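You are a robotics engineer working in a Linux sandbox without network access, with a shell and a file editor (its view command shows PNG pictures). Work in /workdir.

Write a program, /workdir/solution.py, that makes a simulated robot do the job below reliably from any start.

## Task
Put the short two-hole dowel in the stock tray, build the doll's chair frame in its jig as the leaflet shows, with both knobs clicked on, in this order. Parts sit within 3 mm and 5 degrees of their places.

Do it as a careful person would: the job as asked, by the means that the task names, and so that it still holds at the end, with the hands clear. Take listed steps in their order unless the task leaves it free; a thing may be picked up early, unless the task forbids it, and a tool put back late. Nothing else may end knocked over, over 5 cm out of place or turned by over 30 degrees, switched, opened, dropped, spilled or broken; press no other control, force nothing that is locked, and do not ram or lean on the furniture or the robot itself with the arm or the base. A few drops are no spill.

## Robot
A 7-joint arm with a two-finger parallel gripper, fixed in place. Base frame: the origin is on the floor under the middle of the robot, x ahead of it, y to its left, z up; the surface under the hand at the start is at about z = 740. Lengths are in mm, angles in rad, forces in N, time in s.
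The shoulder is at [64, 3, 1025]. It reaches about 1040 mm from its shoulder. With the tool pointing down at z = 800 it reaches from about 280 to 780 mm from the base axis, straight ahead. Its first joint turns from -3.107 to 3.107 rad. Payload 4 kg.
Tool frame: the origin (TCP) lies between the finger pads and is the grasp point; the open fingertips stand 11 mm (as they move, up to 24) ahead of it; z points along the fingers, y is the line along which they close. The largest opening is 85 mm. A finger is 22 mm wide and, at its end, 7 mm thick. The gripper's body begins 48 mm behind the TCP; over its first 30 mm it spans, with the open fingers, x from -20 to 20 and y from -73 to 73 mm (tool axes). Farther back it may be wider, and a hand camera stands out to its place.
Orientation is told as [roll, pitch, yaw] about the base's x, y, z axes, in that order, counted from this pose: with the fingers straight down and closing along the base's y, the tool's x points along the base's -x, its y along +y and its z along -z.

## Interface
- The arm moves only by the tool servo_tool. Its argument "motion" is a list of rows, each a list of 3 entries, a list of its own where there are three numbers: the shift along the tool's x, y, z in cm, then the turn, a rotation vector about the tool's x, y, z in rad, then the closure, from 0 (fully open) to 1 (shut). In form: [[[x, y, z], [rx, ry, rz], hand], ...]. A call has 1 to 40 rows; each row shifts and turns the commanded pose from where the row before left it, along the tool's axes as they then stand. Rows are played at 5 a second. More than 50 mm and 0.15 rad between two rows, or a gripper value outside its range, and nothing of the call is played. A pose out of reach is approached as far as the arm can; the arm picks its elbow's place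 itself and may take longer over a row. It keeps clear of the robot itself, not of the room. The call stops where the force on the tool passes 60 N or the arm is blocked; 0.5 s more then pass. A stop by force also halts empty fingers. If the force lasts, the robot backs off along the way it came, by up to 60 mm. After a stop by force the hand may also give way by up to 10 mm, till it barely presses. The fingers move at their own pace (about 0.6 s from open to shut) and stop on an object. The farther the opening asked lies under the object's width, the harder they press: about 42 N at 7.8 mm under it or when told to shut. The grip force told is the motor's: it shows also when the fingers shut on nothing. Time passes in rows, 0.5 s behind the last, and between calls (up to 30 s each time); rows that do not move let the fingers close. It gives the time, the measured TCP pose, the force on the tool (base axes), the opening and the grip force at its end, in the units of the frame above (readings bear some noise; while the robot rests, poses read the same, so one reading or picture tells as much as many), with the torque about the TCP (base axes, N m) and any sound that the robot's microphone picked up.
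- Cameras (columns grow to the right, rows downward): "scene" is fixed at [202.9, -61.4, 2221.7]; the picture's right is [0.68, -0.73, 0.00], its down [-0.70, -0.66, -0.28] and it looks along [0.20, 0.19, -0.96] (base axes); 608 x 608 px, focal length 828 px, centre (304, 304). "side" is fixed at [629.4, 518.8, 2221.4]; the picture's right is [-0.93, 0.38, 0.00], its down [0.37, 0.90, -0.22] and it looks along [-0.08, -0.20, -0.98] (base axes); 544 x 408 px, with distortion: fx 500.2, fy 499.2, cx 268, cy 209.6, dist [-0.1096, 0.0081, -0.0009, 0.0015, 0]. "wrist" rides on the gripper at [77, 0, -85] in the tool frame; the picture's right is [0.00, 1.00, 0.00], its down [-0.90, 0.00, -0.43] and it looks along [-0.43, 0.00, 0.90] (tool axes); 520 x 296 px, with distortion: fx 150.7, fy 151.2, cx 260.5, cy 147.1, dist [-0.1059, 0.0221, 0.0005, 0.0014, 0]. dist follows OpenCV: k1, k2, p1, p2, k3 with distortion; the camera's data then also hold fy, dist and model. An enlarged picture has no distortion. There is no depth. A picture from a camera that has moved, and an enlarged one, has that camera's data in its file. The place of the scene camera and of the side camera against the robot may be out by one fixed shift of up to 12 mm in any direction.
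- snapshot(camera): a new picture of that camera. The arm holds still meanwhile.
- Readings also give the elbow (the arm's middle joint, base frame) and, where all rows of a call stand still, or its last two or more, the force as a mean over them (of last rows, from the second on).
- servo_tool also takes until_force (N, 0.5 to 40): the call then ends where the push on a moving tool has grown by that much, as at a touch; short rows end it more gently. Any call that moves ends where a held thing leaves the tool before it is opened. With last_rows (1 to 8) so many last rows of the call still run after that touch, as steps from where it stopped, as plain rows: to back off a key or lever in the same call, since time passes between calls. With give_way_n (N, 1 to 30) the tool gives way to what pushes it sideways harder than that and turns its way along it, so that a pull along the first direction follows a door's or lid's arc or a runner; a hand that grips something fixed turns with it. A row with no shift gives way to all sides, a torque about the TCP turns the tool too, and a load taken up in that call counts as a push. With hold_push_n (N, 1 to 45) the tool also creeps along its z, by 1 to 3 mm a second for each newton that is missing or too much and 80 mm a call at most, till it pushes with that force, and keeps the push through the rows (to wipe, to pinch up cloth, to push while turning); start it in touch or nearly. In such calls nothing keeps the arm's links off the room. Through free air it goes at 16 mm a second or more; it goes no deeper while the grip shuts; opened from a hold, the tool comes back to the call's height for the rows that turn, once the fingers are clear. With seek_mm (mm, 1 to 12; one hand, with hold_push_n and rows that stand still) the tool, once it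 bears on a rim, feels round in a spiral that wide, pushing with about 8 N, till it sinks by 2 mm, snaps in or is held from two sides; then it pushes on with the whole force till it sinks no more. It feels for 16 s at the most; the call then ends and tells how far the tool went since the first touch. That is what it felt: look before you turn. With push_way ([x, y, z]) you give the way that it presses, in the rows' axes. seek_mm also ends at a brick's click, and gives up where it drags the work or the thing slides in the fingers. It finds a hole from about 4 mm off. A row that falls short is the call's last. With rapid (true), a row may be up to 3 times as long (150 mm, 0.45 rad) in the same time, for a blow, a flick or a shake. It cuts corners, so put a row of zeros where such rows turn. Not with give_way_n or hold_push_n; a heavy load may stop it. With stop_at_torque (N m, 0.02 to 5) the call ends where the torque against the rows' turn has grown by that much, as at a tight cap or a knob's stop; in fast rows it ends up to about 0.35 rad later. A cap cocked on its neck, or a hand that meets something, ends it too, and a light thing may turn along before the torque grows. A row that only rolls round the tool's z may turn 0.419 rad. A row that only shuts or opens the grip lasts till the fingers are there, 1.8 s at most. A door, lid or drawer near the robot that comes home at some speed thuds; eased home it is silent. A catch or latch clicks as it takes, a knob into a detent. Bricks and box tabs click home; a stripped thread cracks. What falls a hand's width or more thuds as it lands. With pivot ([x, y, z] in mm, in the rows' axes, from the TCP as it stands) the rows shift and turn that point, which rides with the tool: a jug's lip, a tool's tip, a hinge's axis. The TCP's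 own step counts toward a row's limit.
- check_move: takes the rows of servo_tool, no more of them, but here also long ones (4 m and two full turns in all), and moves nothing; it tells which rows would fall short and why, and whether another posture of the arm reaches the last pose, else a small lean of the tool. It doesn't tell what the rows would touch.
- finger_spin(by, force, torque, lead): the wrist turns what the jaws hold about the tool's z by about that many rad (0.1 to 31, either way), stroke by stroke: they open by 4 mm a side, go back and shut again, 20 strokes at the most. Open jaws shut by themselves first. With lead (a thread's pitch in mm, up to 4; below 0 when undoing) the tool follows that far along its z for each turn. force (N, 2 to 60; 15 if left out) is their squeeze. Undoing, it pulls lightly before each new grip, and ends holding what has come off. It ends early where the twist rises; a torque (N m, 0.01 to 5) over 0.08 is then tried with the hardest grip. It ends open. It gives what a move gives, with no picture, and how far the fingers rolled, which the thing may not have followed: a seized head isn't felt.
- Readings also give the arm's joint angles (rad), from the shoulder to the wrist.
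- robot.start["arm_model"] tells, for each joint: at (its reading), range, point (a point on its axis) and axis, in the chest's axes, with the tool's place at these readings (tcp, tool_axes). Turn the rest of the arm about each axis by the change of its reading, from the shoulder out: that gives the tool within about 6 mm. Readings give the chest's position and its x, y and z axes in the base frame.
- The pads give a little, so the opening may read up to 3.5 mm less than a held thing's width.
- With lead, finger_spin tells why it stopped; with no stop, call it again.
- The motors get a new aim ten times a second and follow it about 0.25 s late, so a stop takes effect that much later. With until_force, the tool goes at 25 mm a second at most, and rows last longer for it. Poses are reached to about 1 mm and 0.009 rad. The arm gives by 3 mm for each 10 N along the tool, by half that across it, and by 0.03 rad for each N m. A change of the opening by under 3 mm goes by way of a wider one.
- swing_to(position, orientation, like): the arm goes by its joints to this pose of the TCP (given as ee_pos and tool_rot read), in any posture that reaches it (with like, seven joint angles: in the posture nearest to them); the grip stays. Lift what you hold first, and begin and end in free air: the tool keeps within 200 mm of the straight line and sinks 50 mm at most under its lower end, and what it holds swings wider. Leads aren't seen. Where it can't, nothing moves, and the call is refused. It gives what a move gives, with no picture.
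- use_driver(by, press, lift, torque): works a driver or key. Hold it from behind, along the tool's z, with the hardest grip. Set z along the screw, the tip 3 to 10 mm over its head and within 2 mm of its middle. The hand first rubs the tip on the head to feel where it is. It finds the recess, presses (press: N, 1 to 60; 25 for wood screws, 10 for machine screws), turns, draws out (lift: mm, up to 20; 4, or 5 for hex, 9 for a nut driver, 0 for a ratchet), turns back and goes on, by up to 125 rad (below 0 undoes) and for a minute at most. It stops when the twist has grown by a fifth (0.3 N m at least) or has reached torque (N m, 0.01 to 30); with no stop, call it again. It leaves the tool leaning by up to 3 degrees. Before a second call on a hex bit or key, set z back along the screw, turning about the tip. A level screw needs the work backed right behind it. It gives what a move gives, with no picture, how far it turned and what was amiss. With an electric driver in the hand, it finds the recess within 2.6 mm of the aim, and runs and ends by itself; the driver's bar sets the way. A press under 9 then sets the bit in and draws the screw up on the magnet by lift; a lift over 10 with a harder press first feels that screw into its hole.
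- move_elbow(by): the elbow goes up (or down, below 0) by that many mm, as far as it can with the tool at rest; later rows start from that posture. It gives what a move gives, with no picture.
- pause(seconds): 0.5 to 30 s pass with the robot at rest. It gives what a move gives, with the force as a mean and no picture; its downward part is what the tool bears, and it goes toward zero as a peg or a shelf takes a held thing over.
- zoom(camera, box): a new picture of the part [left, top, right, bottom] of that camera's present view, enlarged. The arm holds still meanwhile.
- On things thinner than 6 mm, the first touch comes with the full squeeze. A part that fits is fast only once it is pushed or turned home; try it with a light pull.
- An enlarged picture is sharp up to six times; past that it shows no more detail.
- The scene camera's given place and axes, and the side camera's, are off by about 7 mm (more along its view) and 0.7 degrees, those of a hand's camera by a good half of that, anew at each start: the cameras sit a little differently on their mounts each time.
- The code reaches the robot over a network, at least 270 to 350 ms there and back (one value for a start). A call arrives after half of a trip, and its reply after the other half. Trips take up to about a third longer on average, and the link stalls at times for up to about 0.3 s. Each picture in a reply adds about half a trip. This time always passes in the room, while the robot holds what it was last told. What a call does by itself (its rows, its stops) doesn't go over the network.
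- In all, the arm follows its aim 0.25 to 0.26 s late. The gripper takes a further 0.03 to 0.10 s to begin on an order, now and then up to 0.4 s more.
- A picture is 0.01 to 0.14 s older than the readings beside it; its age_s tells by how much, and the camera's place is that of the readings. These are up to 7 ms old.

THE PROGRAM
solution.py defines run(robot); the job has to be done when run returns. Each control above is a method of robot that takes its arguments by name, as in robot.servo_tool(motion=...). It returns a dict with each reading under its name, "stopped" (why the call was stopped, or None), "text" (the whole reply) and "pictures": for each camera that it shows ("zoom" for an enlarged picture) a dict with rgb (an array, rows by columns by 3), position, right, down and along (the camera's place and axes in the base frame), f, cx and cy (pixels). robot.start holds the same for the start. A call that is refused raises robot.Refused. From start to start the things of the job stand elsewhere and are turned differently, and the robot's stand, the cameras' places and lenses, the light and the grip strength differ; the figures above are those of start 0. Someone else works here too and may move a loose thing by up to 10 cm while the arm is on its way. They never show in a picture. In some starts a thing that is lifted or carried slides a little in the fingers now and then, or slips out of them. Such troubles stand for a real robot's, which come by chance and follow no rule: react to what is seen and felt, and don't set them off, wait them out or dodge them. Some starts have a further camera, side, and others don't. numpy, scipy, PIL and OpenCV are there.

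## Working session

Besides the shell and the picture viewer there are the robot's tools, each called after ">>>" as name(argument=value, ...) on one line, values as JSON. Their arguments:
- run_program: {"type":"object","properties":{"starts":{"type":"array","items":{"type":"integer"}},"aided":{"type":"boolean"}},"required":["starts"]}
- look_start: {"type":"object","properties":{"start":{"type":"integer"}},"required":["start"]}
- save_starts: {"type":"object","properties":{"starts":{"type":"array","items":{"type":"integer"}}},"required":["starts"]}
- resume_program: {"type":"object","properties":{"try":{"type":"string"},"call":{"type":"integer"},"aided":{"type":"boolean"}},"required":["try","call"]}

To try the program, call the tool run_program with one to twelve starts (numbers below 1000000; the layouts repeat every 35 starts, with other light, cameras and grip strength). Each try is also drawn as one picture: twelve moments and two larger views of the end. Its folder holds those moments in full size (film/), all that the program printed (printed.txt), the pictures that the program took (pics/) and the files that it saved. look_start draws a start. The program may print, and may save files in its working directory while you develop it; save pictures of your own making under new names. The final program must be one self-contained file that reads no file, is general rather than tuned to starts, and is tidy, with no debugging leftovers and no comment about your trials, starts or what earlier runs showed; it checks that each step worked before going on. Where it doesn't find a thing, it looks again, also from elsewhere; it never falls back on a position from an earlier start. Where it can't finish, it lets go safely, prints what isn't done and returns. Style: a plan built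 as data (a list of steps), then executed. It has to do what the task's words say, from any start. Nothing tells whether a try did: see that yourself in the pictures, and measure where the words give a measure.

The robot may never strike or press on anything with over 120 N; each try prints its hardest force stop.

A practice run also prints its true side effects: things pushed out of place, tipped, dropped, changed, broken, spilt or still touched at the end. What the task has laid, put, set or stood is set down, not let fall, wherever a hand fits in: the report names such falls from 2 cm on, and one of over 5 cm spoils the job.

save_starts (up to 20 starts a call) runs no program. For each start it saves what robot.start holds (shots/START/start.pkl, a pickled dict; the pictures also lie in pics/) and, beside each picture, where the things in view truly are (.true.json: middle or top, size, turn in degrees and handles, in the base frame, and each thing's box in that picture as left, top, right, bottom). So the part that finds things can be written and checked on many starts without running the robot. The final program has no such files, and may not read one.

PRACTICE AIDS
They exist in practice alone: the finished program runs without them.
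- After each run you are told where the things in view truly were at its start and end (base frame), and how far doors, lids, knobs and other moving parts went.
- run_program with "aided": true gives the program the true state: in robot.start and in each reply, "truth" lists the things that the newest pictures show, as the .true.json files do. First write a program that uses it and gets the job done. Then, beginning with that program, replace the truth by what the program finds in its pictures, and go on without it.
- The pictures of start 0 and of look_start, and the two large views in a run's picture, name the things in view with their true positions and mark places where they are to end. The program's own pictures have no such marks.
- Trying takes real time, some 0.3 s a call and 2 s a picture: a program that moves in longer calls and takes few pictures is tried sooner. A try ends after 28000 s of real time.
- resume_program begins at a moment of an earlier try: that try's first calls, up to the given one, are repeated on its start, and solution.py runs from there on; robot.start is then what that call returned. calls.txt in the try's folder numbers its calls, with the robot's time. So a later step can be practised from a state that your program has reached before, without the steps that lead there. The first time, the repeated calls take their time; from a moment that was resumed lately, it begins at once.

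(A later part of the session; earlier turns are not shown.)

```bash
cd /workdir && cat src/00_head.py src/10_kin.py src/20_room.py src/30_arm.py
```

```text
"""Puts the two-hole dowel in the stock tray and builds the doll's chair frame in its jig.

The hand camera surveys the table and is calibrated on the jig. The job is a list of steps (PLAN).
Each step finds its part afresh, chooses a clear grip, measures the part in the fingers and checks
the result. Lengths are in mm, angles in rad.
"""
from dataclasses import dataclass, field, replace
from itertools import product

import cv2
import numpy as np
from scipy import ndimage
from scipy.optimize import least_squares
from scipy.spatial.transform import Rotation

UP = np.array([0.0, 0.0, 1.0])
DEG = np.pi / 180


class Trouble(Exception):
    """Something did not go as planned."""


# ---------------------------------------------------------------- geometry

def unit(v):
    v = np.asarray(v, float)
    return v / np.linalg.norm(v, axis=-1, keepdims=True)


def length(v):
    return np.linalg.norm(v, axis=-1)


def turn(rotvec):
    return Rotation.from_rotvec(rotvec).as_matrix()


def rotvec_of(matrix):
    return Rotation.from_matrix(matrix).as_rotvec()


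def level(azimuth):
    return np.array([np.cos(azimuth), np.sin(azimuth), 0.0])


def azimuth_of(v):
    return np.arctan2(v[1], v[0])


def angle_between(a, b):
    return np.arccos(np.clip(unit(a) @ unit(b), -1, 1))


def frame_on(z, x=None):
    """A right-handed frame with this z axis and its x axis as near to x as can be."""
    z = unit(z)
    x = np.eye(3)[np.argmin(np.abs(z))] if x is None else x
    y = unit(np.cross(z, x))
    return np.column_stack([np.cross(y, z), y, z])


def hand_frame(azimuth, tilt):
    """Fingers tilted from straight down towards the azimuth; the camera is on that side too."""
    out = level(azimuth)
    return frame_on(np.sin(tilt) * out - np.cos(tilt) * UP, np.cos(tilt) * out + np.sin(tilt) * UP)


@dataclass
class Pose:
    p: np.ndarray
    R: np.ndarray

    def __matmul__(self, other):
        return Pose(self.p + self.R @ other.p, self.R @ other.R)

    def inverse(self):
        return Pose(-self.R.T @ self.p, self.R.T)

    def place(self, local):
        return self.p + np.asarray(local) @ self.R.T

    def local(self, points):
        return (np.asarray(points) - self.p) @ self.R

    def shifted(self, by):
        return Pose(self.p + by, self.R)

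    def towards(self, other, share):
        swing = rotvec_of(self.R.T @ other.R)
        return Pose(self.p + share * (other.p - self.p), self.R @ turn(share * swing))

    @property
    def axis(self):
        return self.R[:, 2]


END_FOR_END = Pose(np.zeros(3), np.diag([1.0, -1.0, -1.0]))


# ---------------------------------------------------------------- the arm's kinematics

class Kinematics:
    """Forward and inverse kinematics of many postures at once, from the robot's own arm model."""

    def __init__(self, start):
        model = start["arm_model"]
        chest = Pose(np.array(start["chest position"]), np.array(start["chest axes"]).T)
        self.points = chest.place(model["point"])
        self.axes = unit(np.array(model["axis"]) @ chest.R.T)
        self.limits = np.array(model["range"])
        self.tool = chest @ Pose(np.array(model["tcp"]), np.array(model["tool_axes"]).T)
        links = [Pose(p[0], R[0]) for p, R in self._links(-np.array([model["at"]]))]
        self.points = np.array([link.place(p) for link, p in zip(links, self.points)])
        self.axes = np.array([link.R @ a for link, a in zip(links, self.axes)])
        self.tool = links[-1] @ self.tool
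        self.shoulder = np.append(self.points[0, :2], self.points[1, 2])
        self.upper_arm, self.forearm = np.diff(self.points[[1, 3, 5], 2])
        self.wrist_in_tool = self.tool.local(self.points[5])

    def _links(self, q):
        p, R = np.zeros((len(q), 3)), np.tile(np.eye(3), (len(q), 1, 1))
        for point, axis, angle in zip(self.points, self.axes, q.T):
            step = turn(angle[:, None] * axis)
            p = p + np.einsum("nij,nj->ni", R, point - step @ point)
            R = R @ step
            yield p, R

    def forward(self, q):
        """The tool's places and axes, and the elbow's places."""
        links = list(self._links(q))
        p, R = links[-1]
        return p + R @ self.tool.p, R @ self.tool.R, links[3][0] + links[3][1] @ self.points[3]

    def inverse(self, p, R, swivel, flip):
        """Elbow-up postures with the third joint at swivel and the wrist bent to the side flip."""
        wrist = p + R @ self.wrist_in_tool
        aim = wrist - self.shoulder
        a, b = self.upper_arm, self.forearm
        for _ in range(5):
            q4 = np.arccos(np.clip((length(aim) ** 2 - a * a - b * b) / (2 * a * b), -1, 1))
            x, y, z = b * np.sin(q4) * np.cos(swivel), -b * np.sin(q4) * np.sin(swivel), a + b * np.cos(q4)
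            q2 = np.arccos(np.clip(aim[:, 2] / np.hypot(x, z), -1, 1)) - np.arctan2(x, z)
            q1 = np.arctan2(aim[:, 1], aim[:, 0]) - np.arctan2(y, x * np.cos(q2) + z * np.sin(q2))
            q = np.column_stack([q1, q2, np.broadcast_to(swivel, q1.shape), q4])
            shift, forearm = list(self._links(q))[-1]
            miss = wrist - shift - forearm @ self.points[5]
            aim = aim + miss
        M = forearm.transpose(0, 2, 1) @ R @ self.tool.R.T
        q = np.column_stack([q, -np.arctan2(flip * M[:, 1, 2], flip * M[:, 0, 2]),
                             flip * np.arccos(np.clip(M[:, 2, 2], -1, 1)),
                             -np.arctan2(flip * M[:, 2, 1], -flip * M[:, 2, 0])])
        q[length(miss) > 3] = np.nan
        return q

    def slack(self, q):
        """How far each posture is from a joint's end, a stretched elbow and a straight wrist."""
        ends = np.minimum(q - self.limits[:, 0], self.limits[:, 1] - q).min(-1)
        return np.nan_to_num(np.minimum(ends, np.minimum(q[..., 3] - 0.15, np.abs(q[..., 5]))), nan=-1)


# ---------------------------------------------------------------- solids and the hand's shape

@dataclass
class Block:
    """A convex solid: the points on the inner side of all its planes."""
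    normals: np.ndarray
    offsets: np.ndarray

    @classmethod
    def box(cls, pose, low, high):
        normals = np.vstack([pose.R.T, -pose.R.T])
        return cls(normals, normals @ pose.p + np.concatenate([high, np.negative(low)]))

    def cut(self, point, normal):
        return Block(np.vstack([self.normals, normal]), np.append(self.offsets, point @ normal))

    def distance(self, points):
        return (points @ self.normals.T - self.offsets).max(-1)


@dataclass
class Drum:
    """A cylinder about the pose's z axis."""
    pose: Pose
    radius: float
    low: float
    high: float

    def distance(self, points):
        x, y, z = np.moveaxis(self.pose.local(points), -1, 0)
        side, end = np.hypot(x, y) - self.radius, np.maximum(z - self.high, self.low - z)
        return np.where((side > 0) & (end > 0), np.hypot(side, end), np.maximum(side, end))


def half_space(point, outward):
    return Block(np.array([outward]), np.array([point @ outward]))


MAX_OPENING = 85.0


def fingertip(opening):
    """How far the fingertips stand ahead of the TCP."""
    return 24 - 57 * (1 - np.sqrt(1 - ((opening / 2 - 6.7) / 57) ** 2))


def finger_boxes(opening):
    """Pad, finger and knuckle of both fingers, as pairs of corners in tool axes."""
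    y, tip = opening / 2, fingertip(opening)
    boxes = [((-11, y, tip - 38), (11, y + 7, tip)),
             ((-8, y + 7, tip - 40), (8, y + 14, tip - 7)),
             ((-18, y + 1.5, tip - 56), (18, y + 31, tip - 39))]
    return boxes + [((a[0], -b[1], a[2]), (b[0], -a[1], b[2])) for a, b in boxes]


def box_skin(low, high, spacing, radius):
    ticks = [np.linspace(a, b, int(np.ceil((b - a) / spacing)) + 1) for a, b in zip(low, high)]
    points = np.array(list(product(*ticks)))
    points = points[(np.isclose(points, low) | np.isclose(points, high)).any(1)]
    return np.column_stack([points, np.full(len(points), radius)])


HAND_BODY = np.vstack([
    box_skin((-19, -38, -103), (19, 38, -48), 13, 3),
    box_skin((-56, -17, -122), (-33, 17, -83), 12, 3),
    box_skin((64, -15, -117), (100, 15, -82), 12, 3),
    box_skin((36, -45, -167), (78, 45, -137), 15, 4),
    [(50, 0, -110, 12), (0, 0, -122, 43), (0, 0, -150, 44), (0, 0, -180, 44), (0, 0, -215, 48),
     (0, 0, -250, 58), (0, 0, -280, 68), (0, 0, -310, 72)]])


def hand_skin(opening):
    """Balls (x, y, z, radius) that outline the hand in tool axes."""
    knuckle, crank = np.array([opening / 2 + 25, fingertip(opening) - 48]), np.array([63, -80])
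    links = [(x, side * y, z, 8) for y, z in np.linspace(knuckle, crank, 6)
             for x in (-8, 8) for side in (-1, 1)]
    return np.vstack([box_skin(low, high, 11, 0) for low, high in finger_boxes(opening)]
                     + [links, HAND_BODY])


def clearance(p, R, skin, solids):
    """For each pose (p, R), the least distance between the skin and the solids."""
    points = p[:, None] + skin[:, :3] @ R.transpose(0, 2, 1)
    reach = (length(skin[:, :3]) + skin[:, 3]).max() + 60
    least = np.full(len(p), 60.0)
    for solid in solids:
        near = solid.distance(p) < reach
        if near.any():
            least[near] = np.minimum(least[near], (solid.distance(points[near]) - skin[:, 3]).min(1))
    return least


# ---------------------------------------------------------------- moving the arm

DOWNWARD = np.diag([-1.0, 1.0, -1.0])
SWIVELS = (0.0, 0.5, -0.5, 1.0, -1.0)
JOINT_SLACK = 0.16
JOINT_WEIGHTS = np.array([1.5, 1.5, 1.0, 1.0, 0.6, 0.8, 0.5])
LINK_RADIUS = 65.0
TRAVEL_MARGIN = 22.0
EFFORT = 0.25  # the cost of one rad of weighted joint travel


class Arm:
    """The robot's motions, and the postures that make them possible."""

    def __init__(self, robot):
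        self.robot = robot
        self.kin = Kinematics(robot.start)
        self.closure = 0.0
        self.sounds = []
        self._note(robot.start)
        self._take_aim()

    def _note(self, reply):
        self.reply = reply
        self.pose = Pose(np.array(reply["ee_pos"]),
                         Rotation.from_euler("xyz", reply["tool_rot"]).as_matrix() @ DOWNWARD)
        self.q = np.array(reply["joint angles"])
        self.opening = reply["grip_width"]
        self.sounds.append(str(reply.get("heard", "")))
        return reply

    def _take_aim(self, afresh=True):
        """Estimates the commanded pose, which the tool reaches only roughly, as a mean of readings."""
        self.readings = 1 if afresh else self.readings + 1
        self.aim = self.pose if afresh else self.aim.towards(self.pose, 1 / self.readings)

    @property
    def force(self):
        return np.array(self.reply.get("mean force", self.reply["ft_force"]))

    def _path(self, goals, step, arc=0.1):
        """Rows that lead in straight lines through the goals, by step mm and arc rad at most."""
        rows = []
        for start, goal in zip([self.aim, *goals], goals):
            swing = rotvec_of(start.R.T @ goal.R)
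            count = int(np.ceil(max(1, length(goal.p - start.p) / step, length(swing) / arc)))
            shift = (goal.p - start.p) / count / 10
            rows += [[(shift @ start.R @ turn(swing * i / count)).tolist(), (swing / count).tolist(), self.closure]
                     for i in range(count)]
        return rows

    def _still(self, count):
        return [[[0, 0, 0], [0, 0, 0], self.closure]] * count

    def servo(self, rows, **options):
        """Plays the rows, and tells why they were stopped, if they were."""
        for first in range(0, len(rows), 40):
            try:
                self._note(self.robot.servo_tool(motion=rows[first:first + 40], **options))
            except self.robot.Refused as why:
                raise Trouble("a move was refused: %s" % why)
            if self.reply["stopped"]:
                self._take_aim()
                return self.reply["stopped"]
            for shift, swing, _ in rows[first:first + 40]:
                self.aim = self.aim @ Pose(10 * np.array(shift), turn(swing))
        return None

    def rest(self, rows=3):
        return self.servo(self._still(rows))

    def grip(self, opening):
        self.closure = float(np.clip(1 - opening / MAX_OPENING, 0, 1))
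        return self.servo(self._still(2))

    def move(self, *goals, step=30.0):
        """Straight lines through free air."""
        if self.servo(self._path(goals, step) + self._still(2)):
            raise Trouble("a move was stopped: %s" % self.reply["stopped"])
        if length(self.pose.p - goals[-1].p) > 6:
            self._take_aim()
            raise Trouble("a move fell short")
        self._take_aim(afresh=False)

    def rock(self, point, axis, angle):
        """Swings the tool to and fro about an axis through the point, less and less."""
        start = self.aim
        self.servo(self._path([Pose(point, turn(share * angle * axis)) @ start.shifted(-point)
                               for share in (1, -1, 0.5, -0.25, 0)], 30, 0.03))

    def feel(self, goal, force, step):
        """Moves towards the goal until the push has grown by force; tells whether it touched."""
        return bool(self.servo(self._path([goal], step), until_force=force))

    def postures(self, p, R):
        """For each path (a row of places p and axes R): its smoothest postures on either side of the wrist.

        Returns the path's index, the postures along it and a cost, for all that the arm can follow.
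        """
        found = []
        for flip in (1, -1):
            q = np.array([self.kin.inverse(p.reshape(-1, 3), R.reshape(-1, 3, 3), swivel, flip)
                          for swivel in SWIVELS]).reshape(len(SWIVELS), *p.shape[:2], 7)
            slack = self.kin.slack(q).min(-1)
            jump = np.nan_to_num(np.abs(np.diff(q, axis=2)), nan=9).max((2, 3), initial=0)
            cost = 3 * np.maximum(0, 0.6 - slack) + 0.6 * np.abs(SWIVELS)[:, None]
            cost[(slack < JOINT_SLACK) | (jump > 0.9)] = np.inf
            found += [(index, q[best, index], cost[best, index])
                      for index, best in enumerate(cost.argmin(0)) if np.isfinite(cost[best, index])]
        return found

    def effort(self, q, since=None):
        return length((q - (self.q if since is None else since)) * JOINT_WEIGHTS)

    def forearm_room(self, q, solids):
        """In each of the postures, the forearm's clearance from the solids and the hand's from the robot."""
        p, R, elbow = self.kin.forward(q)
        wrist = p + R @ self.kin.wrist_in_tool
        forearm = np.linspace(wrist, elbow, 5, axis=1)
        links = np.min([solid.distance(forearm).min(1) for solid in solids], axis=0) - LINK_RADIUS
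        body = np.min(length(np.linspace(p, wrist, 4, axis=1)[..., :2] - self.kin.shoulder[:2]), axis=1) - 150
        return np.minimum(links, body)

    def room(self, q, skin, solids):
        """The clearance of hand, load and forearm in each of the postures."""
        p, R, _ = self.kin.forward(q)
        return np.minimum(clearance(p, R, skin, solids), self.forearm_room(q, solids))

    def _sweep(self, a, b):
        ends = self.kin.forward(np.array([a, b]))[0]
        count = int(max(length(ends[1] - ends[0]) / 25, np.abs(b - a).max() / 0.08)) + 3
        return np.linspace(a, b, count)

    def route(self, goal, skin, solids):
        """Postures that lead to the goal posture, raised at the shoulder as far as the room needs."""
        ends = self.room(np.array([self.q, goal]), skin, solids)
        shoulder = np.eye(7)[1]

        def clear(a, b, margin):
            return self.room(self._sweep(a, b), skin, solids).min() >= min(TRAVEL_MARGIN, margin)

        lifts = sorted(product((0, 0.12, 0.25, 0.4, 0.6), repeat=2),
                       key=lambda pair: sum(pair) + 0.3 * np.count_nonzero(pair))
        for margin in (TRAVEL_MARGIN, 10):
            for up, down in lifts:
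                a, b = self.q - up * shoulder * np.sign(self.q[1]), goal - down * shoulder
                least = min([margin] + [room - 2 for room, lift in zip(ends, (up, down)) if not lift])
                if (least >= 8 and clear(a, b, least) and clear(self.q, a, min(margin, ends[0] - 2))
                        and clear(b, goal, min(margin, ends[1] - 2))):
                    return [q for q, used in ((a, up), (b, down), (goal, True)) if used]
        return None

    def swing(self, route, goal):
        """Follows a route in hops short enough to stay near it, and ends at the goal pose."""
        pending = list(route)
        while pending:
            p, R, _ = self.kin.forward(self._sweep(self.q, pending[0]))
            off_line = length(p - np.linspace(p[0], p[-1], len(p))).max()
            if off_line > 150 or p[:, 2].min() < min(p[0, 2], p[-1, 2]) - 35:
                pending.insert(0, (self.q + pending[0]) / 2)
                continue
            q = pending.pop(0)
            hop = Pose(p[-1], R[-1]) if pending else goal
            try:
                self._note(self.robot.swing_to(
                    position=hop.p.tolist(), like=q.tolist(),
                    orientation=Rotation.from_matrix(hop.R @ DOWNWARD).as_euler("xyz").tolist()))
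            except self.robot.Refused as why:
                raise Trouble("a swing was refused: %s" % why)
            self._take_aim()
            if self.reply["stopped"]:
                raise Trouble("a swing was stopped: %s" % self.reply["stopped"])
```

```bash
cd /workdir && cat src/40_shapes.py src/50_vision.py
```

```text
# ---------------------------------------------------------------- what the things look like

TABLE_Z = 740.0
TABLE_DEPTH = (660.0, 740.0)
SOCKET_X = 88.0
OUTER_HOLE_X = 119.0
JIG_HALF, JIG_HEIGHT = (124.8, 35.0), 26.0
SOCKET_FLOOR = 6.0
RAIL_RADIUS, RAIL_HALF = 12.5, 140.0
ROD_RADIUS, ROD_HALF, ROD_FOOT = 6.0, 101.0, 26.0
BORE_RADIUS = 6.6
KNOB_RADIUS, KNOB_BORE = 11.0, 12.0
RACK_TOP = 12.0
TRAY_HALF, TRAY_HEIGHT, TRAY_FLOOR, TRAY_WALL = (165.0, 40.0), 30.0, 5.0, 7.0
CIRCLE = np.linspace(0, 2 * np.pi, 48, endpoint=False)


@dataclass(eq=False)
class Shape:
    """A thing in its own axes. Round things have their axis along z."""
    name: str
    colour: str
    hulls: list  # convex pieces, each as its corner points
    marks: list = field(default_factory=list)  # (closed curve, the way it faces, +1 if bright inside)
    radius: float = 0.0
    half: float = 0.0


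def ring(radius, z, x=0.0, y=0.0):
    return np.column_stack([x + radius * np.cos(CIRCLE), y + radius * np.sin(CIRCLE), np.full(len(CIRCLE), z)])


def turned(radius, low, high, bevel=0.0):
    return np.vstack([ring(radius - bevel, low), ring(radius, low + bevel),
                      ring(radius, high - bevel), ring(radius - bevel, high)])


def corners(low, high):
    return np.array(list(product(*zip(low, high))), float)


def rounded(low, high, radius):
    ball = np.array([way for way in product((-1, 0, 1), repeat=3) if any(way)])
    return (corners(np.add(low, radius), np.subtract(high, radius))[:, None] + radius * unit(ball)).reshape(-1, 3)


def bore_mouths(half, radius=BORE_RADIUS):
    return [(ring(radius, side * half), side * UP, -1) for side in (1, -1)]


def cross_holes(places):
    """The mouths of holes drilled along x through a rail."""
    y, z = BORE_RADIUS * np.cos(CIRCLE), BORE_RADIUS * np.sin(CIRCLE)
    return [(np.column_stack([side * np.sqrt(RAIL_RADIUS ** 2 - y * y), y, z + end * place]),
             np.array([side, 0, 0]), -1) for place in places for end in (1, -1) for side in (1, -1)]


def bead(name, colour):
    barrel = np.vstack([ring(13 - 3.9 * z * z, 11 * z) for z in np.linspace(-1, 1, 11)])
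    return Shape(name, colour, [barrel], bore_mouths(11), 13, 11)


BAR = Shape("rail or dowel", "pale", [turned(RAIL_RADIUS, -RAIL_HALF, RAIL_HALF, 1)], [], RAIL_RADIUS, RAIL_HALF)
RAIL = replace(BAR, name="rail", marks=cross_holes([SOCKET_X, OUTER_HOLE_X]))
DOWEL = replace(BAR, name="dowel", marks=cross_holes([SOCKET_X]))
ROD = Shape("rod", "pale", [turned(KNOB_RADIUS, -ROD_HALF, ROD_FOOT - ROD_HALF, 1.5),
                            turned(ROD_RADIUS, ROD_FOOT - ROD_HALF, ROD_HALF, 1.5)], [], ROD_RADIUS, ROD_HALF)
ROD_TIP = Shape("rod's tip", "pale", [turned(ROD_RADIUS, 2 * ROD_HALF - 35, 2 * ROD_HALF, 1.5)])
ROD_END = Shape("rod's end", "pale", [turned(ROD_RADIUS, 2 * ROD_HALF - 14, 2 * ROD_HALF, 1.5)])
ORANGE_BEAD, GREEN_BEAD = bead("orange bead", "orange"), bead("green bead", "green")
SLEEVE = Shape("sleeve", "pale", [turned(12, -34, 34, 0.5)], bore_mouths(34, 6.8), 12, 34)
KNOB = Shape("knob", "pale", [turned(KNOB_RADIUS, -12, 12, 0.8)], bore_mouths(12)[1:], KNOB_RADIUS, 12)
JIG = Shape("jig", "brown", [corners((-JIG_HALF[0], -JIG_HALF[1], 0), (*JIG_HALF, JIG_HEIGHT))],
            [(ring(11.25, JIG_HEIGHT, x), UP, -1) for x in (-SOCKET_X, SOCKET_X)]
            + [(ring(4.2, JIG_HEIGHT, x, y), UP, 1) for x in (-50, 50) for y in (-22, 22)])
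TRAY = Shape("tray", "teal", [rounded((-TRAY_HALF[0], -TRAY_HALF[1], 0), (*TRAY_HALF, TRAY_HEIGHT), 4)])
RACK = Shape("rack", "ochre", [corners((x - 7, -124, 0), (x + 7, 124, 17)) for x in (-55, 55)]
             + [corners((-48, -6, 0), (48, 6, 6))])
LEAFLET = Shape("leaflet", "pale", [np.array([(x, y, z) for x in (-210, 210)
                                              for y, z in ((0, 0), (153, 265), (193, 0))], float)])


@dataclass(eq=False)
class Thing:
    shape: Shape
    pose: Pose
    fixed: bool = False  # built in, or put away

    def solids(self):
        if self.shape.radius:
            return [Drum(self.pose, length(hull[:, :2]).max(), hull[:, 2].min(), hull[:, 2].max())
                    for hull in self.shape.hulls]
        if self.shape is TRAY:
            x, y = TRAY_HALF
            return [Block.box(self.pose, low, high) for low, high in (
                ((-x, -y, 0), (x, y, TRAY_FLOOR)),
                ((-x, -y, 0), (x, TRAY_WALL - y, TRAY_HEIGHT)), ((-x, y - TRAY_WALL, 0), (x, y, TRAY_HEIGHT)),
                ((-x, -y, 0), (TRAY_WALL - x, y, TRAY_HEIGHT)), ((x - TRAY_WALL, -y, 0), (x, y, TRAY_HEIGHT)))]
        blocks = [Block.box(self.pose, hull.min(0), hull.max(0)) for hull in self.shape.hulls]
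        if self.shape is LEAFLET:
            return [blocks[0].cut(self.pose.p, self.pose.R @ unit([0, -265, 153]))]
        return blocks

    def skin(self):
        """Balls (x, y, z, radius) that fill a round thing."""
        return np.array([(*self.pose.place((0, 0, z)), drum.radius + 1) for drum in self.solids()
                         for z in np.arange(drum.low + drum.radius, drum.high, drum.radius).clip(
                             max=drum.high - 0.8 * drum.radius)])


# ---------------------------------------------------------------- pictures

def ramp(value, zero, one):
    return np.clip((value - zero) / (one - zero), 0, 1)


class View:
    """An undistorted picture, the camera's pose (right, down, along) and what the hand hides."""

    def __init__(self, picture, tool, opening, mount):
        self.rgb, self.tool, self.opening = picture["rgb"], tool, opening
        self.f, self.centre = picture["f"], np.array([picture["cx"], picture["cy"]]) - 0.5
        self.light = cv2.GaussianBlur(self.rgb.astype(np.float32) + 8, (0, 0), 0.6)
        self.colours = {}
        self.mount_camera(mount)

    def mount_camera(self, mount):
        self.camera = self.tool @ mount
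        hulls = [corners(*box) for box in finger_boxes(self.opening) + [((-20, -73, -100), (20, 73, -51))]]
        hulls += [np.vstack([hulls[knuckle], corners((-14, 20 * side, -60), (14, 73 * side, -52))])
                  for knuckle, side in ((2, 1), (5, -1))]
        self.hidden = self.cover([self.tool.place(hull) for hull in hulls], 1.0)

    def project(self, points):
        local = self.camera.local(points)
        return self.f * local[..., :2] / np.maximum(local[..., 2:], 1) + self.centre

    def depth(self, points):
        return self.camera.local(points)[..., 2]

    def cover(self, hulls, margin):
        """The pixels that these convex solids cover, widened by the margin in mm."""
        mask = np.zeros(self.rgb.shape[:2], np.uint8)
        for hull in hulls:
            depth = self.depth(hull)
            if depth.max() > 15:
                outline = cv2.convexHull(self.project(hull[depth > 15]).clip(-4000, 4000).round().astype(np.int32))
                cv2.fillConvexPoly(mask, outline, 1)
                cv2.polylines(mask, [outline], True, 1, int(min(1 + 2 * margin * self.f / depth.max(), 60)))
        return mask

    def read(self, image, pixels, outside=0.0):
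        grid = np.asarray(pixels, np.float32).clip(-9, 9999).reshape(-1, pixels.shape[-2], 2)
        values = cv2.remap(image, grid, None, cv2.INTER_LINEAR, borderValue=(outside,) * 4)
        return values.reshape(pixels.shape[:-1] + image.shape[2:])

    def sees(self, pixels, hidden):
        return self.read(np.float32(hidden), pixels, outside=1.0) < 0.01

    def learn_colours(self, table_points, hidden):
        """Sorts the pixels by how their colour differs from the table's."""
        pixels = self.project(table_points)
        logs = np.log(self.light - 4)
        samples = self.read(logs, pixels)[self.sees(pixels, hidden)]
        if len(samples) < 30:
            raise Trouble("the table is not in the picture")
        brightness = samples.mean(1)
        relative = logs - np.median(samples[brightness < np.percentile(brightness, 25) + 0.3], axis=0)
        red, green, blue = np.moveaxis(relative, -1, 0)
        warm, yellow, light = red - green, green - blue, relative.max(-1)
        self.colours = {
            "dark": ramp(light, 0.5, 0.3) * ramp(np.hypot(warm, yellow), 0.24, 0.16),
            "pale": ramp(light, 0.3, 0.6) * ramp(warm, 0.27, 0.19) * ramp(warm, -0.2, -0.1) * ramp(yellow, 0.42, 0.3),
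            "brown": ramp(warm, 0.14, 0.2) * ramp(warm, 0.55, 0.45) * ramp(yellow - warm, 0.12, 0.04),
            "ochre": ramp(yellow, 0.18, 0.26) * ramp(warm, 0.05, 0.12) * ramp(yellow - warm, 0, 0.06),
            "orange": ramp(warm, 0.3, 0.45) * ramp(yellow, 0.15, 0.3),
            "green": ramp(warm, 0, -0.12) * ramp(yellow, 0.1, 0.22),
            "teal": ramp(warm, -0.2, -0.35) * ramp(yellow, 0.2, 0.1)}


# ---------------------------------------------------------------- measuring: fitting outlines to edges

def along_polygon(points, pixels, count):
    """Evenly spread points of a closed polygon, with its outward normals in the picture."""
    sides = np.roll(pixels, -1, 0) - pixels
    sizes = np.maximum(length(sides), 1e-6)
    run = np.append(0, np.cumsum(sizes))
    count = int(np.clip(run[-1] / 3, 16, count))
    wanted = (np.arange(count) + 0.5) / count * run[-1]
    index = np.searchsorted(run, wanted) - 1
    share = ((wanted - run[index]) / sizes[index])[:, None]
    area = np.sum(pixels[:, 0] * sides[:, 1] - pixels[:, 1] * sides[:, 0])
    normals = np.sign(area) * sides[index, ::-1] * [1, -1] / sizes[index, None]
    return points[index], np.roll(points, -1, 0)[index], share, normals


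def outline(view, shape, pose):
    """Points of the shape's visible edges in its own axes, their normals and their polarity."""
    def picture_of(curve):
        return view.project(pose.place(curve)).astype(np.float32)

    def sampled(curve, polarity, count):
        a, b, share, normals = along_polygon(curve, picture_of(curve), count)
        weight = share * view.depth(pose.place(a))[:, None]
        points = a + (b - a) * weight / (weight + (1 - share) * view.depth(pose.place(b))[:, None])
        return np.column_stack([points, normals, np.full(len(points), polarity)])

    def inside(samples, curves, margin):
        return np.array([any(cv2.pointPolygonTest(polygon, tuple(pixel), True) >= margin for polygon in curves)
                         for pixel in picture_of(samples[:, :3])])

    hulls = [hull[view.depth(pose.place(hull)) > 15] for hull in shape.hulls]
    rims = [hull[cv2.convexHull(picture_of(hull), returnPoints=False)[:, 0]] for hull in hulls if len(hull) > 3]
    found = [np.zeros((0, 6))]
    for rim in rims:
        samples = sampled(rim, 0, 240)
        found.append(samples[~inside(samples, [picture_of(other) for other in rims if other is not rim], -1)])
    eye = pose.local(view.camera.p)
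    marks = [(curve, unit(eye - curve.mean(0)) @ facing, polarity) for curve, facing, polarity in shape.marks
             if view.depth(pose.place(curve)).min() > 15]
    near = [picture_of(curve) for curve, facing, _ in marks if facing > 0.45]
    for curve, facing, polarity in marks:
        if facing > 0.45:
            found.append(sampled(curve, polarity, 60))
        elif facing < -0.85 and near:  # a bore's far mouth shows through the near one
            samples = sampled(curve, 0, 60)
            found.append(samples[inside(samples, near, 4)])
    found = np.vstack(found)
    return found[:, :3], found[:, 3:5], found[:, 5]


def edges(view, shape, pose, reach, hidden):
    """The outline's points and normals, and the nearest edges: place, distinctness, +1 if bright inside."""
    points, normals, polarity = outline(view, shape, pose)
    if not len(points):
        return points, normals, normals, polarity, polarity
    pixels = view.project(pose.place(points))
    span = max(2.0, reach * view.f / np.median(view.depth(pose.place(points))))
    offsets = np.arange(-np.ceil(2 * span) - 2, np.ceil(2 * span) + 3) / 2
    scans = pixels[:, None] + offsets[:, None] * normals[:, None]
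    free = view.sees(scans, hidden)
    if shape in (TRAY, RACK):
        tones = view.read(3 * view.colours[shape.colour], scans)[..., None]
    else:
        tones = view.read(view.light, scans, outside=128.0)
        tones /= 2 * np.sqrt(tones.mean((1, 2), keepdims=True))
        tones += 1.5 * (tones - tones.mean(2, keepdims=True))  # differences of hue count for more
    change = tones[:, 2:] - tones[:, :-2]
    strength = length(change) * (free[:, 2:] & free[:, :-2])
    darkens = change.sum(-1) < 0
    strength *= np.where(polarity[:, None] == 0, np.where(darkens, 1, 0.6), darkens == (polarity[:, None] > 0))
    before, here, after = strength[:, :-2], strength[:, 1:-1], strength[:, 2:]
    score = here * (here >= before) * (here > after) * np.exp(-0.5 * (offsets[2:-2] / span) ** 2)
    pick = np.arange(len(points)), score.argmax(1)
    bend = np.minimum(before[pick] + after[pick] - 2 * here[pick], -1e-6)
    shift = offsets[2:-2][pick[1]] + 0.25 * ((before[pick] - after[pick]) / bend).clip(-1, 1)
    middle = len(offsets) // 2
    seen = free[:, middle - 3:middle + 4].all(1)
    return (points[seen], normals[seen], (pixels + shift[:, None] * normals)[seen],
            ramp(score[pick], 0.3, 1.2)[seen], np.where(darkens[:, 1:-1][pick], 1.0, -1.0)[seen])


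@dataclass
class Fit:
    pose: Pose
    support: float  # the share of the visible outline that lies on edges
    count: int


def fit(views, shape, pose, spread, reach=6.0, axes=np.eye(3), hidden=None):
    """Moves the shape until its outline lies on the pictures' edges.

    spread: how far it may be expected to shift along and turn about the columns of axes.
    What is bright may also look swollen in each view, by a fraction of a pixel.
    """
    hidden = hidden or [view.hidden for view in views]
    swells = [np.hypot(0.5, 0.2 * view.f / length(pose.p - view.camera.p)) for view in views]
    spread = np.append(np.maximum(spread, 1e-5), swells)
    moved = np.zeros(len(spread))
    for window in np.geomspace(reach, min(reach, 0.7), 6):
        found = [edges(view, shape, pose, window, mask) for view, mask in zip(views, hidden)]
        if sum(len(points) for points, *_ in found) < 10:
            return Fit(pose, 0.0, 0)
        for _ in range(3):
            rows, misses, weights, agree = [], [], [], []
            for number, (view, (points, normals, targets, distinct, bright)) in enumerate(zip(views, found)):
                world = pose.place(points)
                local = view.camera.local(world)
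                scale = view.f / local[:, 2]
                push = np.column_stack([normals, -np.sum(normals * local[:, :2], 1) / local[:, 2]])
                push = scale[:, None] * push @ view.camera.R.T
                swell = bright[:, None] * np.eye(len(views))[number]
                miss = np.sum(normals * (targets - view.project(world)), 1) - swell @ moved[6:]
                tolerance = np.maximum(0.35 * window * scale, 0.8)
                rows.append(np.hstack([push @ axes, np.cross(world - pose.p, push) @ axes, swell]))
                misses.append(miss)
                weights.append(distinct / (1 + (miss / tolerance) ** 2) ** 2 / (2 * tolerance) ** 2)
                agree.append((distinct > 0.3) & (np.abs(miss) < np.maximum(0.7 * scale, 1.3)))
            rows, misses, weights = np.vstack(rows), np.concatenate(misses), np.concatenate(weights)
            step = np.linalg.solve(rows.T * weights @ rows + np.diag(spread ** -2),
                                   rows.T * weights @ misses - moved / spread ** 2)
            moved += step
            pose = Pose(pose.p + axes @ step[:3], turn(axes @ step[3:6]) @ pose.R)
    agree = np.concatenate(agree)
    fit.swell = moved[6:]
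    return Fit(pose, agree.mean(), len(agree))


# ---------------------------------------------------------------- finding: searching maps of the table

@dataclass
class Table:
    pose: Pose  # its middle, with x to the right and y away from the robot
    half: np.ndarray

    def grid(self, height, cell):
        x, y = np.meshgrid(*(np.arange(-h, h, cell) for h in self.half))
        return self.pose.place(np.stack([x, y, np.full(x.shape, height)], -1))

    def around(self, point, half):
        return Table(Pose(np.append(point[:2], self.pose.p[2]), self.pose.R), np.array([half, half], float))

    def walls(self):
        """Whatever stands at the table's sides and back, taken as walls."""
        return [half_space(self.pose.place(side * (*self.half, 0)), -self.pose.R @ side)
                for side in np.array([(1, 0, 0), (-1, 0, 0), (0, 1, 0)])]


def colour_map(views, hidden, colour, grid, unseen):
    """How much of the colour the views show at each grid point."""
    total, count = np.zeros(grid.shape[:2]), np.zeros(grid.shape[:2])
    for view, mask in zip(views, hidden):
        pixels = view.project(grid)
        weight = view.sees(pixels, mask) * unit(view.camera.p - grid)[..., 2] ** 2
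        total += weight * view.read(view.colours[colour], pixels)
        count += weight
    return np.float32((total + 1e-6 * unseen) / (count + 1e-6))


def rims(view, grid):
    """Where the table's dark surface ends, going right, back, left and forward from the grid's middle."""
    pixels, band = view.project(grid), 3
    picture = view.read(np.dstack([np.log(view.light), view.colours["dark"]]), pixels)
    seen = view.sees(pixels, view.hidden)
    for quarter in range(4):
        part, known = (np.rot90(image, quarter)[:, len(grid) // 2:] for image in (picture, seen))
        inner, outer = part[:, :-band], part[:, band:]
        step = ramp(length(outer[..., :3] - inner[..., :3]), 0.2, 0.5) * known[:, :-band] * known[:, band:]
        dark_beyond = ndimage.uniform_filter1d(part[..., 3] * known, 16, axis=1, origin=-8)[:, band:]
        yield step * inner[..., 3] * (1 - 0.8 * dark_beyond)


def find_table(views, near, base):
    """The table's top, by the long straight rims round a point on it."""
    cell = 5.0

    def rectangle(azimuth):
        area = Table(Pose(near, frame_on(UP, level(azimuth))), np.array([900.001, 900.001]))
        grid = area.grid(0, cell)
        profiles = np.max([list(rims(view, grid)) for view in views], axis=0).sum(1)
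        profiles[:, :12] = 0
        runs = (np.arange(profiles.shape[1]) + 1.5) * cell
        depths = runs[:, None] + runs
        pairs = (np.sqrt(profiles[1][:, None] + 3) * np.sqrt(profiles[3] + 3)
                 * (depths > TABLE_DEPTH[0]) * (depths < TABLE_DEPTH[1]))
        back, front = runs[list(np.unravel_index(pairs.argmax(), pairs.shape))]
        right, left = runs[profiles[::2].argmax(1)]
        middle = area.pose.place(((right - left) / 2, (back - front) / 2, 0))
        size = np.array([right + left, back + front])
        return profiles[::2].max(1).sum() + 2 * pairs.max(), Table(Pose(middle, area.pose.R), size / 2)

    azimuth = azimuth_of(near - base) - np.pi / 2
    for offsets in (np.arange(-45, 46, 3), np.arange(-2, 2.1, 0.5)):
        azimuth = max(azimuth + offsets * DEG, key=lambda a: rectangle(a)[0])
    return rectangle(azimuth)[1]


def find_leaflet(views, table):
    """The leaflet, by its foot: a straight rim of its width, dark in front and pale behind."""
    cell = 4.0
    grid, hidden = table.grid(0, cell), [view.hidden for view in views]
    pale = colour_map(views, hidden, "pale", grid, 0.0)
    window = Table(Pose(np.zeros(3), table.pose.R), np.array([260.001, 260.001])).grid(0, cell)
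    options = []
    for azimuth in azimuth_of(table.pose.R[:, 0]) + np.arange(-30, 31, 2) * DEG:
        x, y, _ = np.moveaxis(standing(azimuth).local(window), -1, 0)
        board = (np.abs(x) < 210) & (y > 0) & (y < 30)
        border = (np.abs(x) < 240) & (y > -16) & (y < 12) & ~board
        score = cv2.filter2D(pale, -1, np.float32(board / board.sum() - border / border.sum()))
        options.append((score.max(), standing(azimuth).shifted(grid.reshape(-1, 3)[score.argmax()])))
    score, pose = max(options, key=lambda option: option[0])
    return pose if score > 0.4 else None


def find_holes(views, hidden, pose):
    """Tells a rail from the dowel by its holes; returns the shape and its pose with x along them."""
    rolls = np.arange(0, 360, 4) * DEG
    places = np.array([SOCKET_X, -SOCKET_X, OUTER_HOLE_X, -OUTER_HOLE_X])
    spots = np.array([(0, 0), (0.33, 0), (-0.33, 0), (0, 4), (0, -4), (0, 13), (0, -13)])
    angle, z = np.broadcast_arrays(rolls[:, None, None] + spots[:, 0], places[:, None] + spots[:, 1])
    normals = np.stack([np.cos(angle), np.sin(angle), 0 * z], -1)
    points = pose.place(RAIL_RADIUS * normals + z[..., None] * UP)
    total, count = np.zeros(z.shape[:2]), np.zeros(z.shape[:2])
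    for view, mask in zip(views, hidden):
        pixels = view.project(points)
        facing = np.sum(unit(view.camera.p - points) * (normals @ pose.R.T), -1)[..., 0]
        weight = view.sees(pixels, mask).all(-1) * ramp(facing, 0.35, 0.7) * view.f / length(view.camera.p - pose.p)
        tones = view.read(view.light[..., 0], pixels) + 1
        total += weight * (1 - tones[..., :5].mean(-1) / tones[..., 5:].min(-1)).clip(0)
        count += weight
    total, count = (sums.reshape(2, -1, 2, 2).sum((0, 3)) for sums in (total, count))
    inner, outer = (total / (count + 0.1)).T
    best = ndimage.uniform_filter1d(inner + outer, 3, mode="wrap").argmax()
    if inner[best] < 0.2:
        return BAR, pose
    return RAIL if outer[best] > 0.4 * inner[best] else DOWEL, Pose(pose.p, pose.R @ turn(rolls[best] * UP))


def lying(azimuth, height):
    """A round thing's pose above a table point, lying along the azimuth with its x axis up."""
    return Pose(height * UP, frame_on(level(azimuth), UP))


def standing(azimuth=0.0, height=0.0):
    return Pose(height * UP, frame_on(UP, level(azimuth)))


def search(views, hidden, table, shape, stances, heights, count):
    """The best places for the shape in any of the stances, judged by level cuts through it."""
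    extent = length(np.vstack(shape.hulls)).max()
    cell = 2.0 if extent < 50 else 3.0 if shape.radius else 4.0
    maps = [colour_map(views, hidden, shape.colour, table.grid(height, cell), 0.3) - 0.3 for height in heights]
    size = int((extent + 12) / cell)
    window = Table(Pose(np.zeros(3), table.pose.R), np.array([size * cell] * 2) + 1e-3)
    best, which = np.full(maps[0].shape, -1.0), np.zeros(maps[0].shape, int)
    for number, stance in enumerate(stances):
        solids = Thing(shape, stance).solids()
        cuts = []
        for height, amount in zip(heights, maps):
            inside = np.min([solid.distance(window.grid(height, cell)) for solid in solids], axis=0) <= 0
            inside = ndimage.binary_fill_holes(inside)
            gap = ndimage.distance_transform_edt(~inside) * cell
            border = (gap > 3) & (gap < 9)
            kernel = np.float32(inside / inside.sum() - 0.8 * border / border.sum())
            cuts.append(cv2.filter2D(amount, -1, kernel, borderType=cv2.BORDER_CONSTANT))
        score = (np.min(cuts, axis=0) + np.mean(cuts, axis=0)) / 2
        which[score > best] = number
        best = np.maximum(best, score)
    peaks = np.argwhere((best == ndimage.maximum_filter(best, 15)) & (best > 0.15))
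    peaks = peaks[np.argsort(-best[tuple(peaks.T)])][:count]
    places = table.grid(0, cell)
    return [(best[y, x], stances[which[y, x]].shifted(places[y, x])) for y, x in peaks]


def resting_ways(shape):
    """Groups of stances in which the shape may be found, each with the heights to cut it at."""
    half_turn = np.arange(0, 180, 3) * DEG
    if shape in (JIG, TRAY, RACK):
        return [([standing(azimuth) for azimuth in half_turn], [shape.hulls[0][:, 2].max() - 5])]
    if shape.half > 100:
        azimuths = np.arange(0, 360, 3) * DEG if shape is ROD else half_turn
        return [([lying(azimuth, height) for azimuth in azimuths], [height])
                for height in (max(shape.radius, 9), RACK_TOP + shape.radius)]
    ways = [([standing(0, shape.half)], shape.half * np.array([0.5, 1.5]))]
    if shape is SLEEVE:
        ways.append(([lying(azimuth, shape.radius) for azimuth in half_turn[::4]], [shape.radius]))
    return ways


def refit(views, hidden, shape, pose, reach, rise=None):
    """Fits a resting thing that may be off by about reach, and by about rise in height."""
    rise = reach / 2 if rise is None else rise
    if shape.radius and abs(pose.axis[2]) < 0.9:
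        yaw = 0.1 if shape.half > 100 else 0.3
        spread = (rise, reach, reach, yaw, rise / shape.half, 0.2)
        return fit(views, shape, pose, np.array(spread), reach, frame_on(pose.axis, UP), hidden)
    spread = (reach, reach, rise, 0, 0, 0) if shape.radius else (reach, reach, 0, 0, 0, 0.05)
    return fit(views, shape, pose, np.array(spread), reach, np.eye(3), hidden)


def fit_held(views, shape, pose):
    """Fits a thing between the pads. It is taken to have slid or swung only if that fits clearly better."""
    axes = frame_on(pose.axis, -np.cross(views[0].tool.R[:, 1], pose.axis))
    steady = fit(views, shape, pose, np.array([0.4, 0.3, 0.6, 0.003, 0.006, 0.08]), 1.5, axes)
    if steady.support > 0.93:
        return steady
    starts = [Pose(pose.p + slide * pose.axis + sag * axes[:, 0], turn(swing * axes[:, 1]) @ pose.R)
              for slide, sag, swing in [(0, 0, 0), (0, 5, 0), (0, -5, 0), (0, 0, 0.12), (0, 0, -0.12)]
              + [(slide, 0, 0) for slide in (5, -5, 11, -11, 18, -18)]]
    loose = np.array([2.5, 0.3, 4, 0.003, 0.06, 0.15])
    moved = max((fit(views, shape, start, loose, 4, axes) for start in starts),
                key=lambda found: found.count * (found.support - 0.4))
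    return moved if moved.support > steady.support + 0.06 else steady


def colour_share(views, hidden, shape, pose):
    """How much of the shape's visible silhouette has its colour, and that silhouette's area in mm2."""
    amount = seen = 0.0
    for view, mask in zip(views, hidden):
        inside = view.cover([pose.place(hull) for hull in shape.hulls], 0) > mask
        scale = (view.depth(pose.p) / view.f) ** 2
        amount += view.colours[shape.colour][inside].sum() * scale
        seen += inside.sum() * scale
    return amount / max(seen, 1), seen


def alternatives(shape, pose):
    """The poses that a rough one may stand for: long parts slid along, short ones tumbled."""
    if shape.half > 100:
        return [pose.shifted(slide * pose.axis) for slide in (0, -12, 12)]
    if not 0 < shape.half < 20:
        return [pose]
    azimuths = np.arange(0, 360 if shape is KNOB else 180, 30) * DEG
    foot = pose.p - shape.half * UP
    return ([pose] + [lying(azimuth, shape.radius).shifted(foot) for azimuth in azimuths]
            + [pose @ END_FOR_END] * (shape is KNOB))


def at_rest(views, hidden, table, shape, pose):
    """The pose made exact in height and lean, if it is nearly that of a thing on the table or the rack."""
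    if not shape.radius:
        return pose
    upright = abs(pose.axis[2]) > 0.9
    rests = [shape.half] if upright else [RACK_TOP + shape.radius] + [shape.radius] * (shape is not ROD)
    for height in table.pose.p[2] + np.array(rests):
        if abs(pose.p[2] - height) + (0 if upright else abs(pose.axis[2]) * shape.half) < 3.5:
            axis = UP * pose.axis if upright else pose.axis * (1 - UP)
            exact = Pose(np.append(pose.p[:2], height), frame_on(axis, pose.R[:, 0]))
            return refit(views, hidden, shape, exact, 3, rise=0).pose
    return pose


def locate(views, hidden, table, area, shape):
    """The pose of the best match for the shape in an area of the table, or None."""
    top = table.grid(0, 10).reshape(-1, 3)
    elsewhere = [mask | (1 - view.cover([top], 0)) for view, mask in zip(views, hidden)]
    best, least = None, 1.2
    for stances, heights in resting_ways(shape):
        for score, rough in search(views, elsewhere, area, shape, stances, heights, 3 if shape.radius else 1):
            if score + 1 <= least and shape is not RACK:
                break
            if shape is JIG:
                return rough if score > 0.3 else None
            if shape is RACK:
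                return refit(views, hidden, shape, rough, 6).pose
            matches = [refit(views, hidden, shape, refit(views, hidden, shape, pose, 9).pose, 4)
                       for pose in alternatives(shape, rough)]
            match = max(matches, key=lambda option: option.count * (option.support - 0.6))
            if (score + match.support > least and match.count > 14 and match.support > 0.6
                    and colour_share(views, hidden, shape, match.pose)[0] > 0.4):
                best, least = match.pose, score + match.support
    return best and at_rest(views, hidden, table, shape, best)
```

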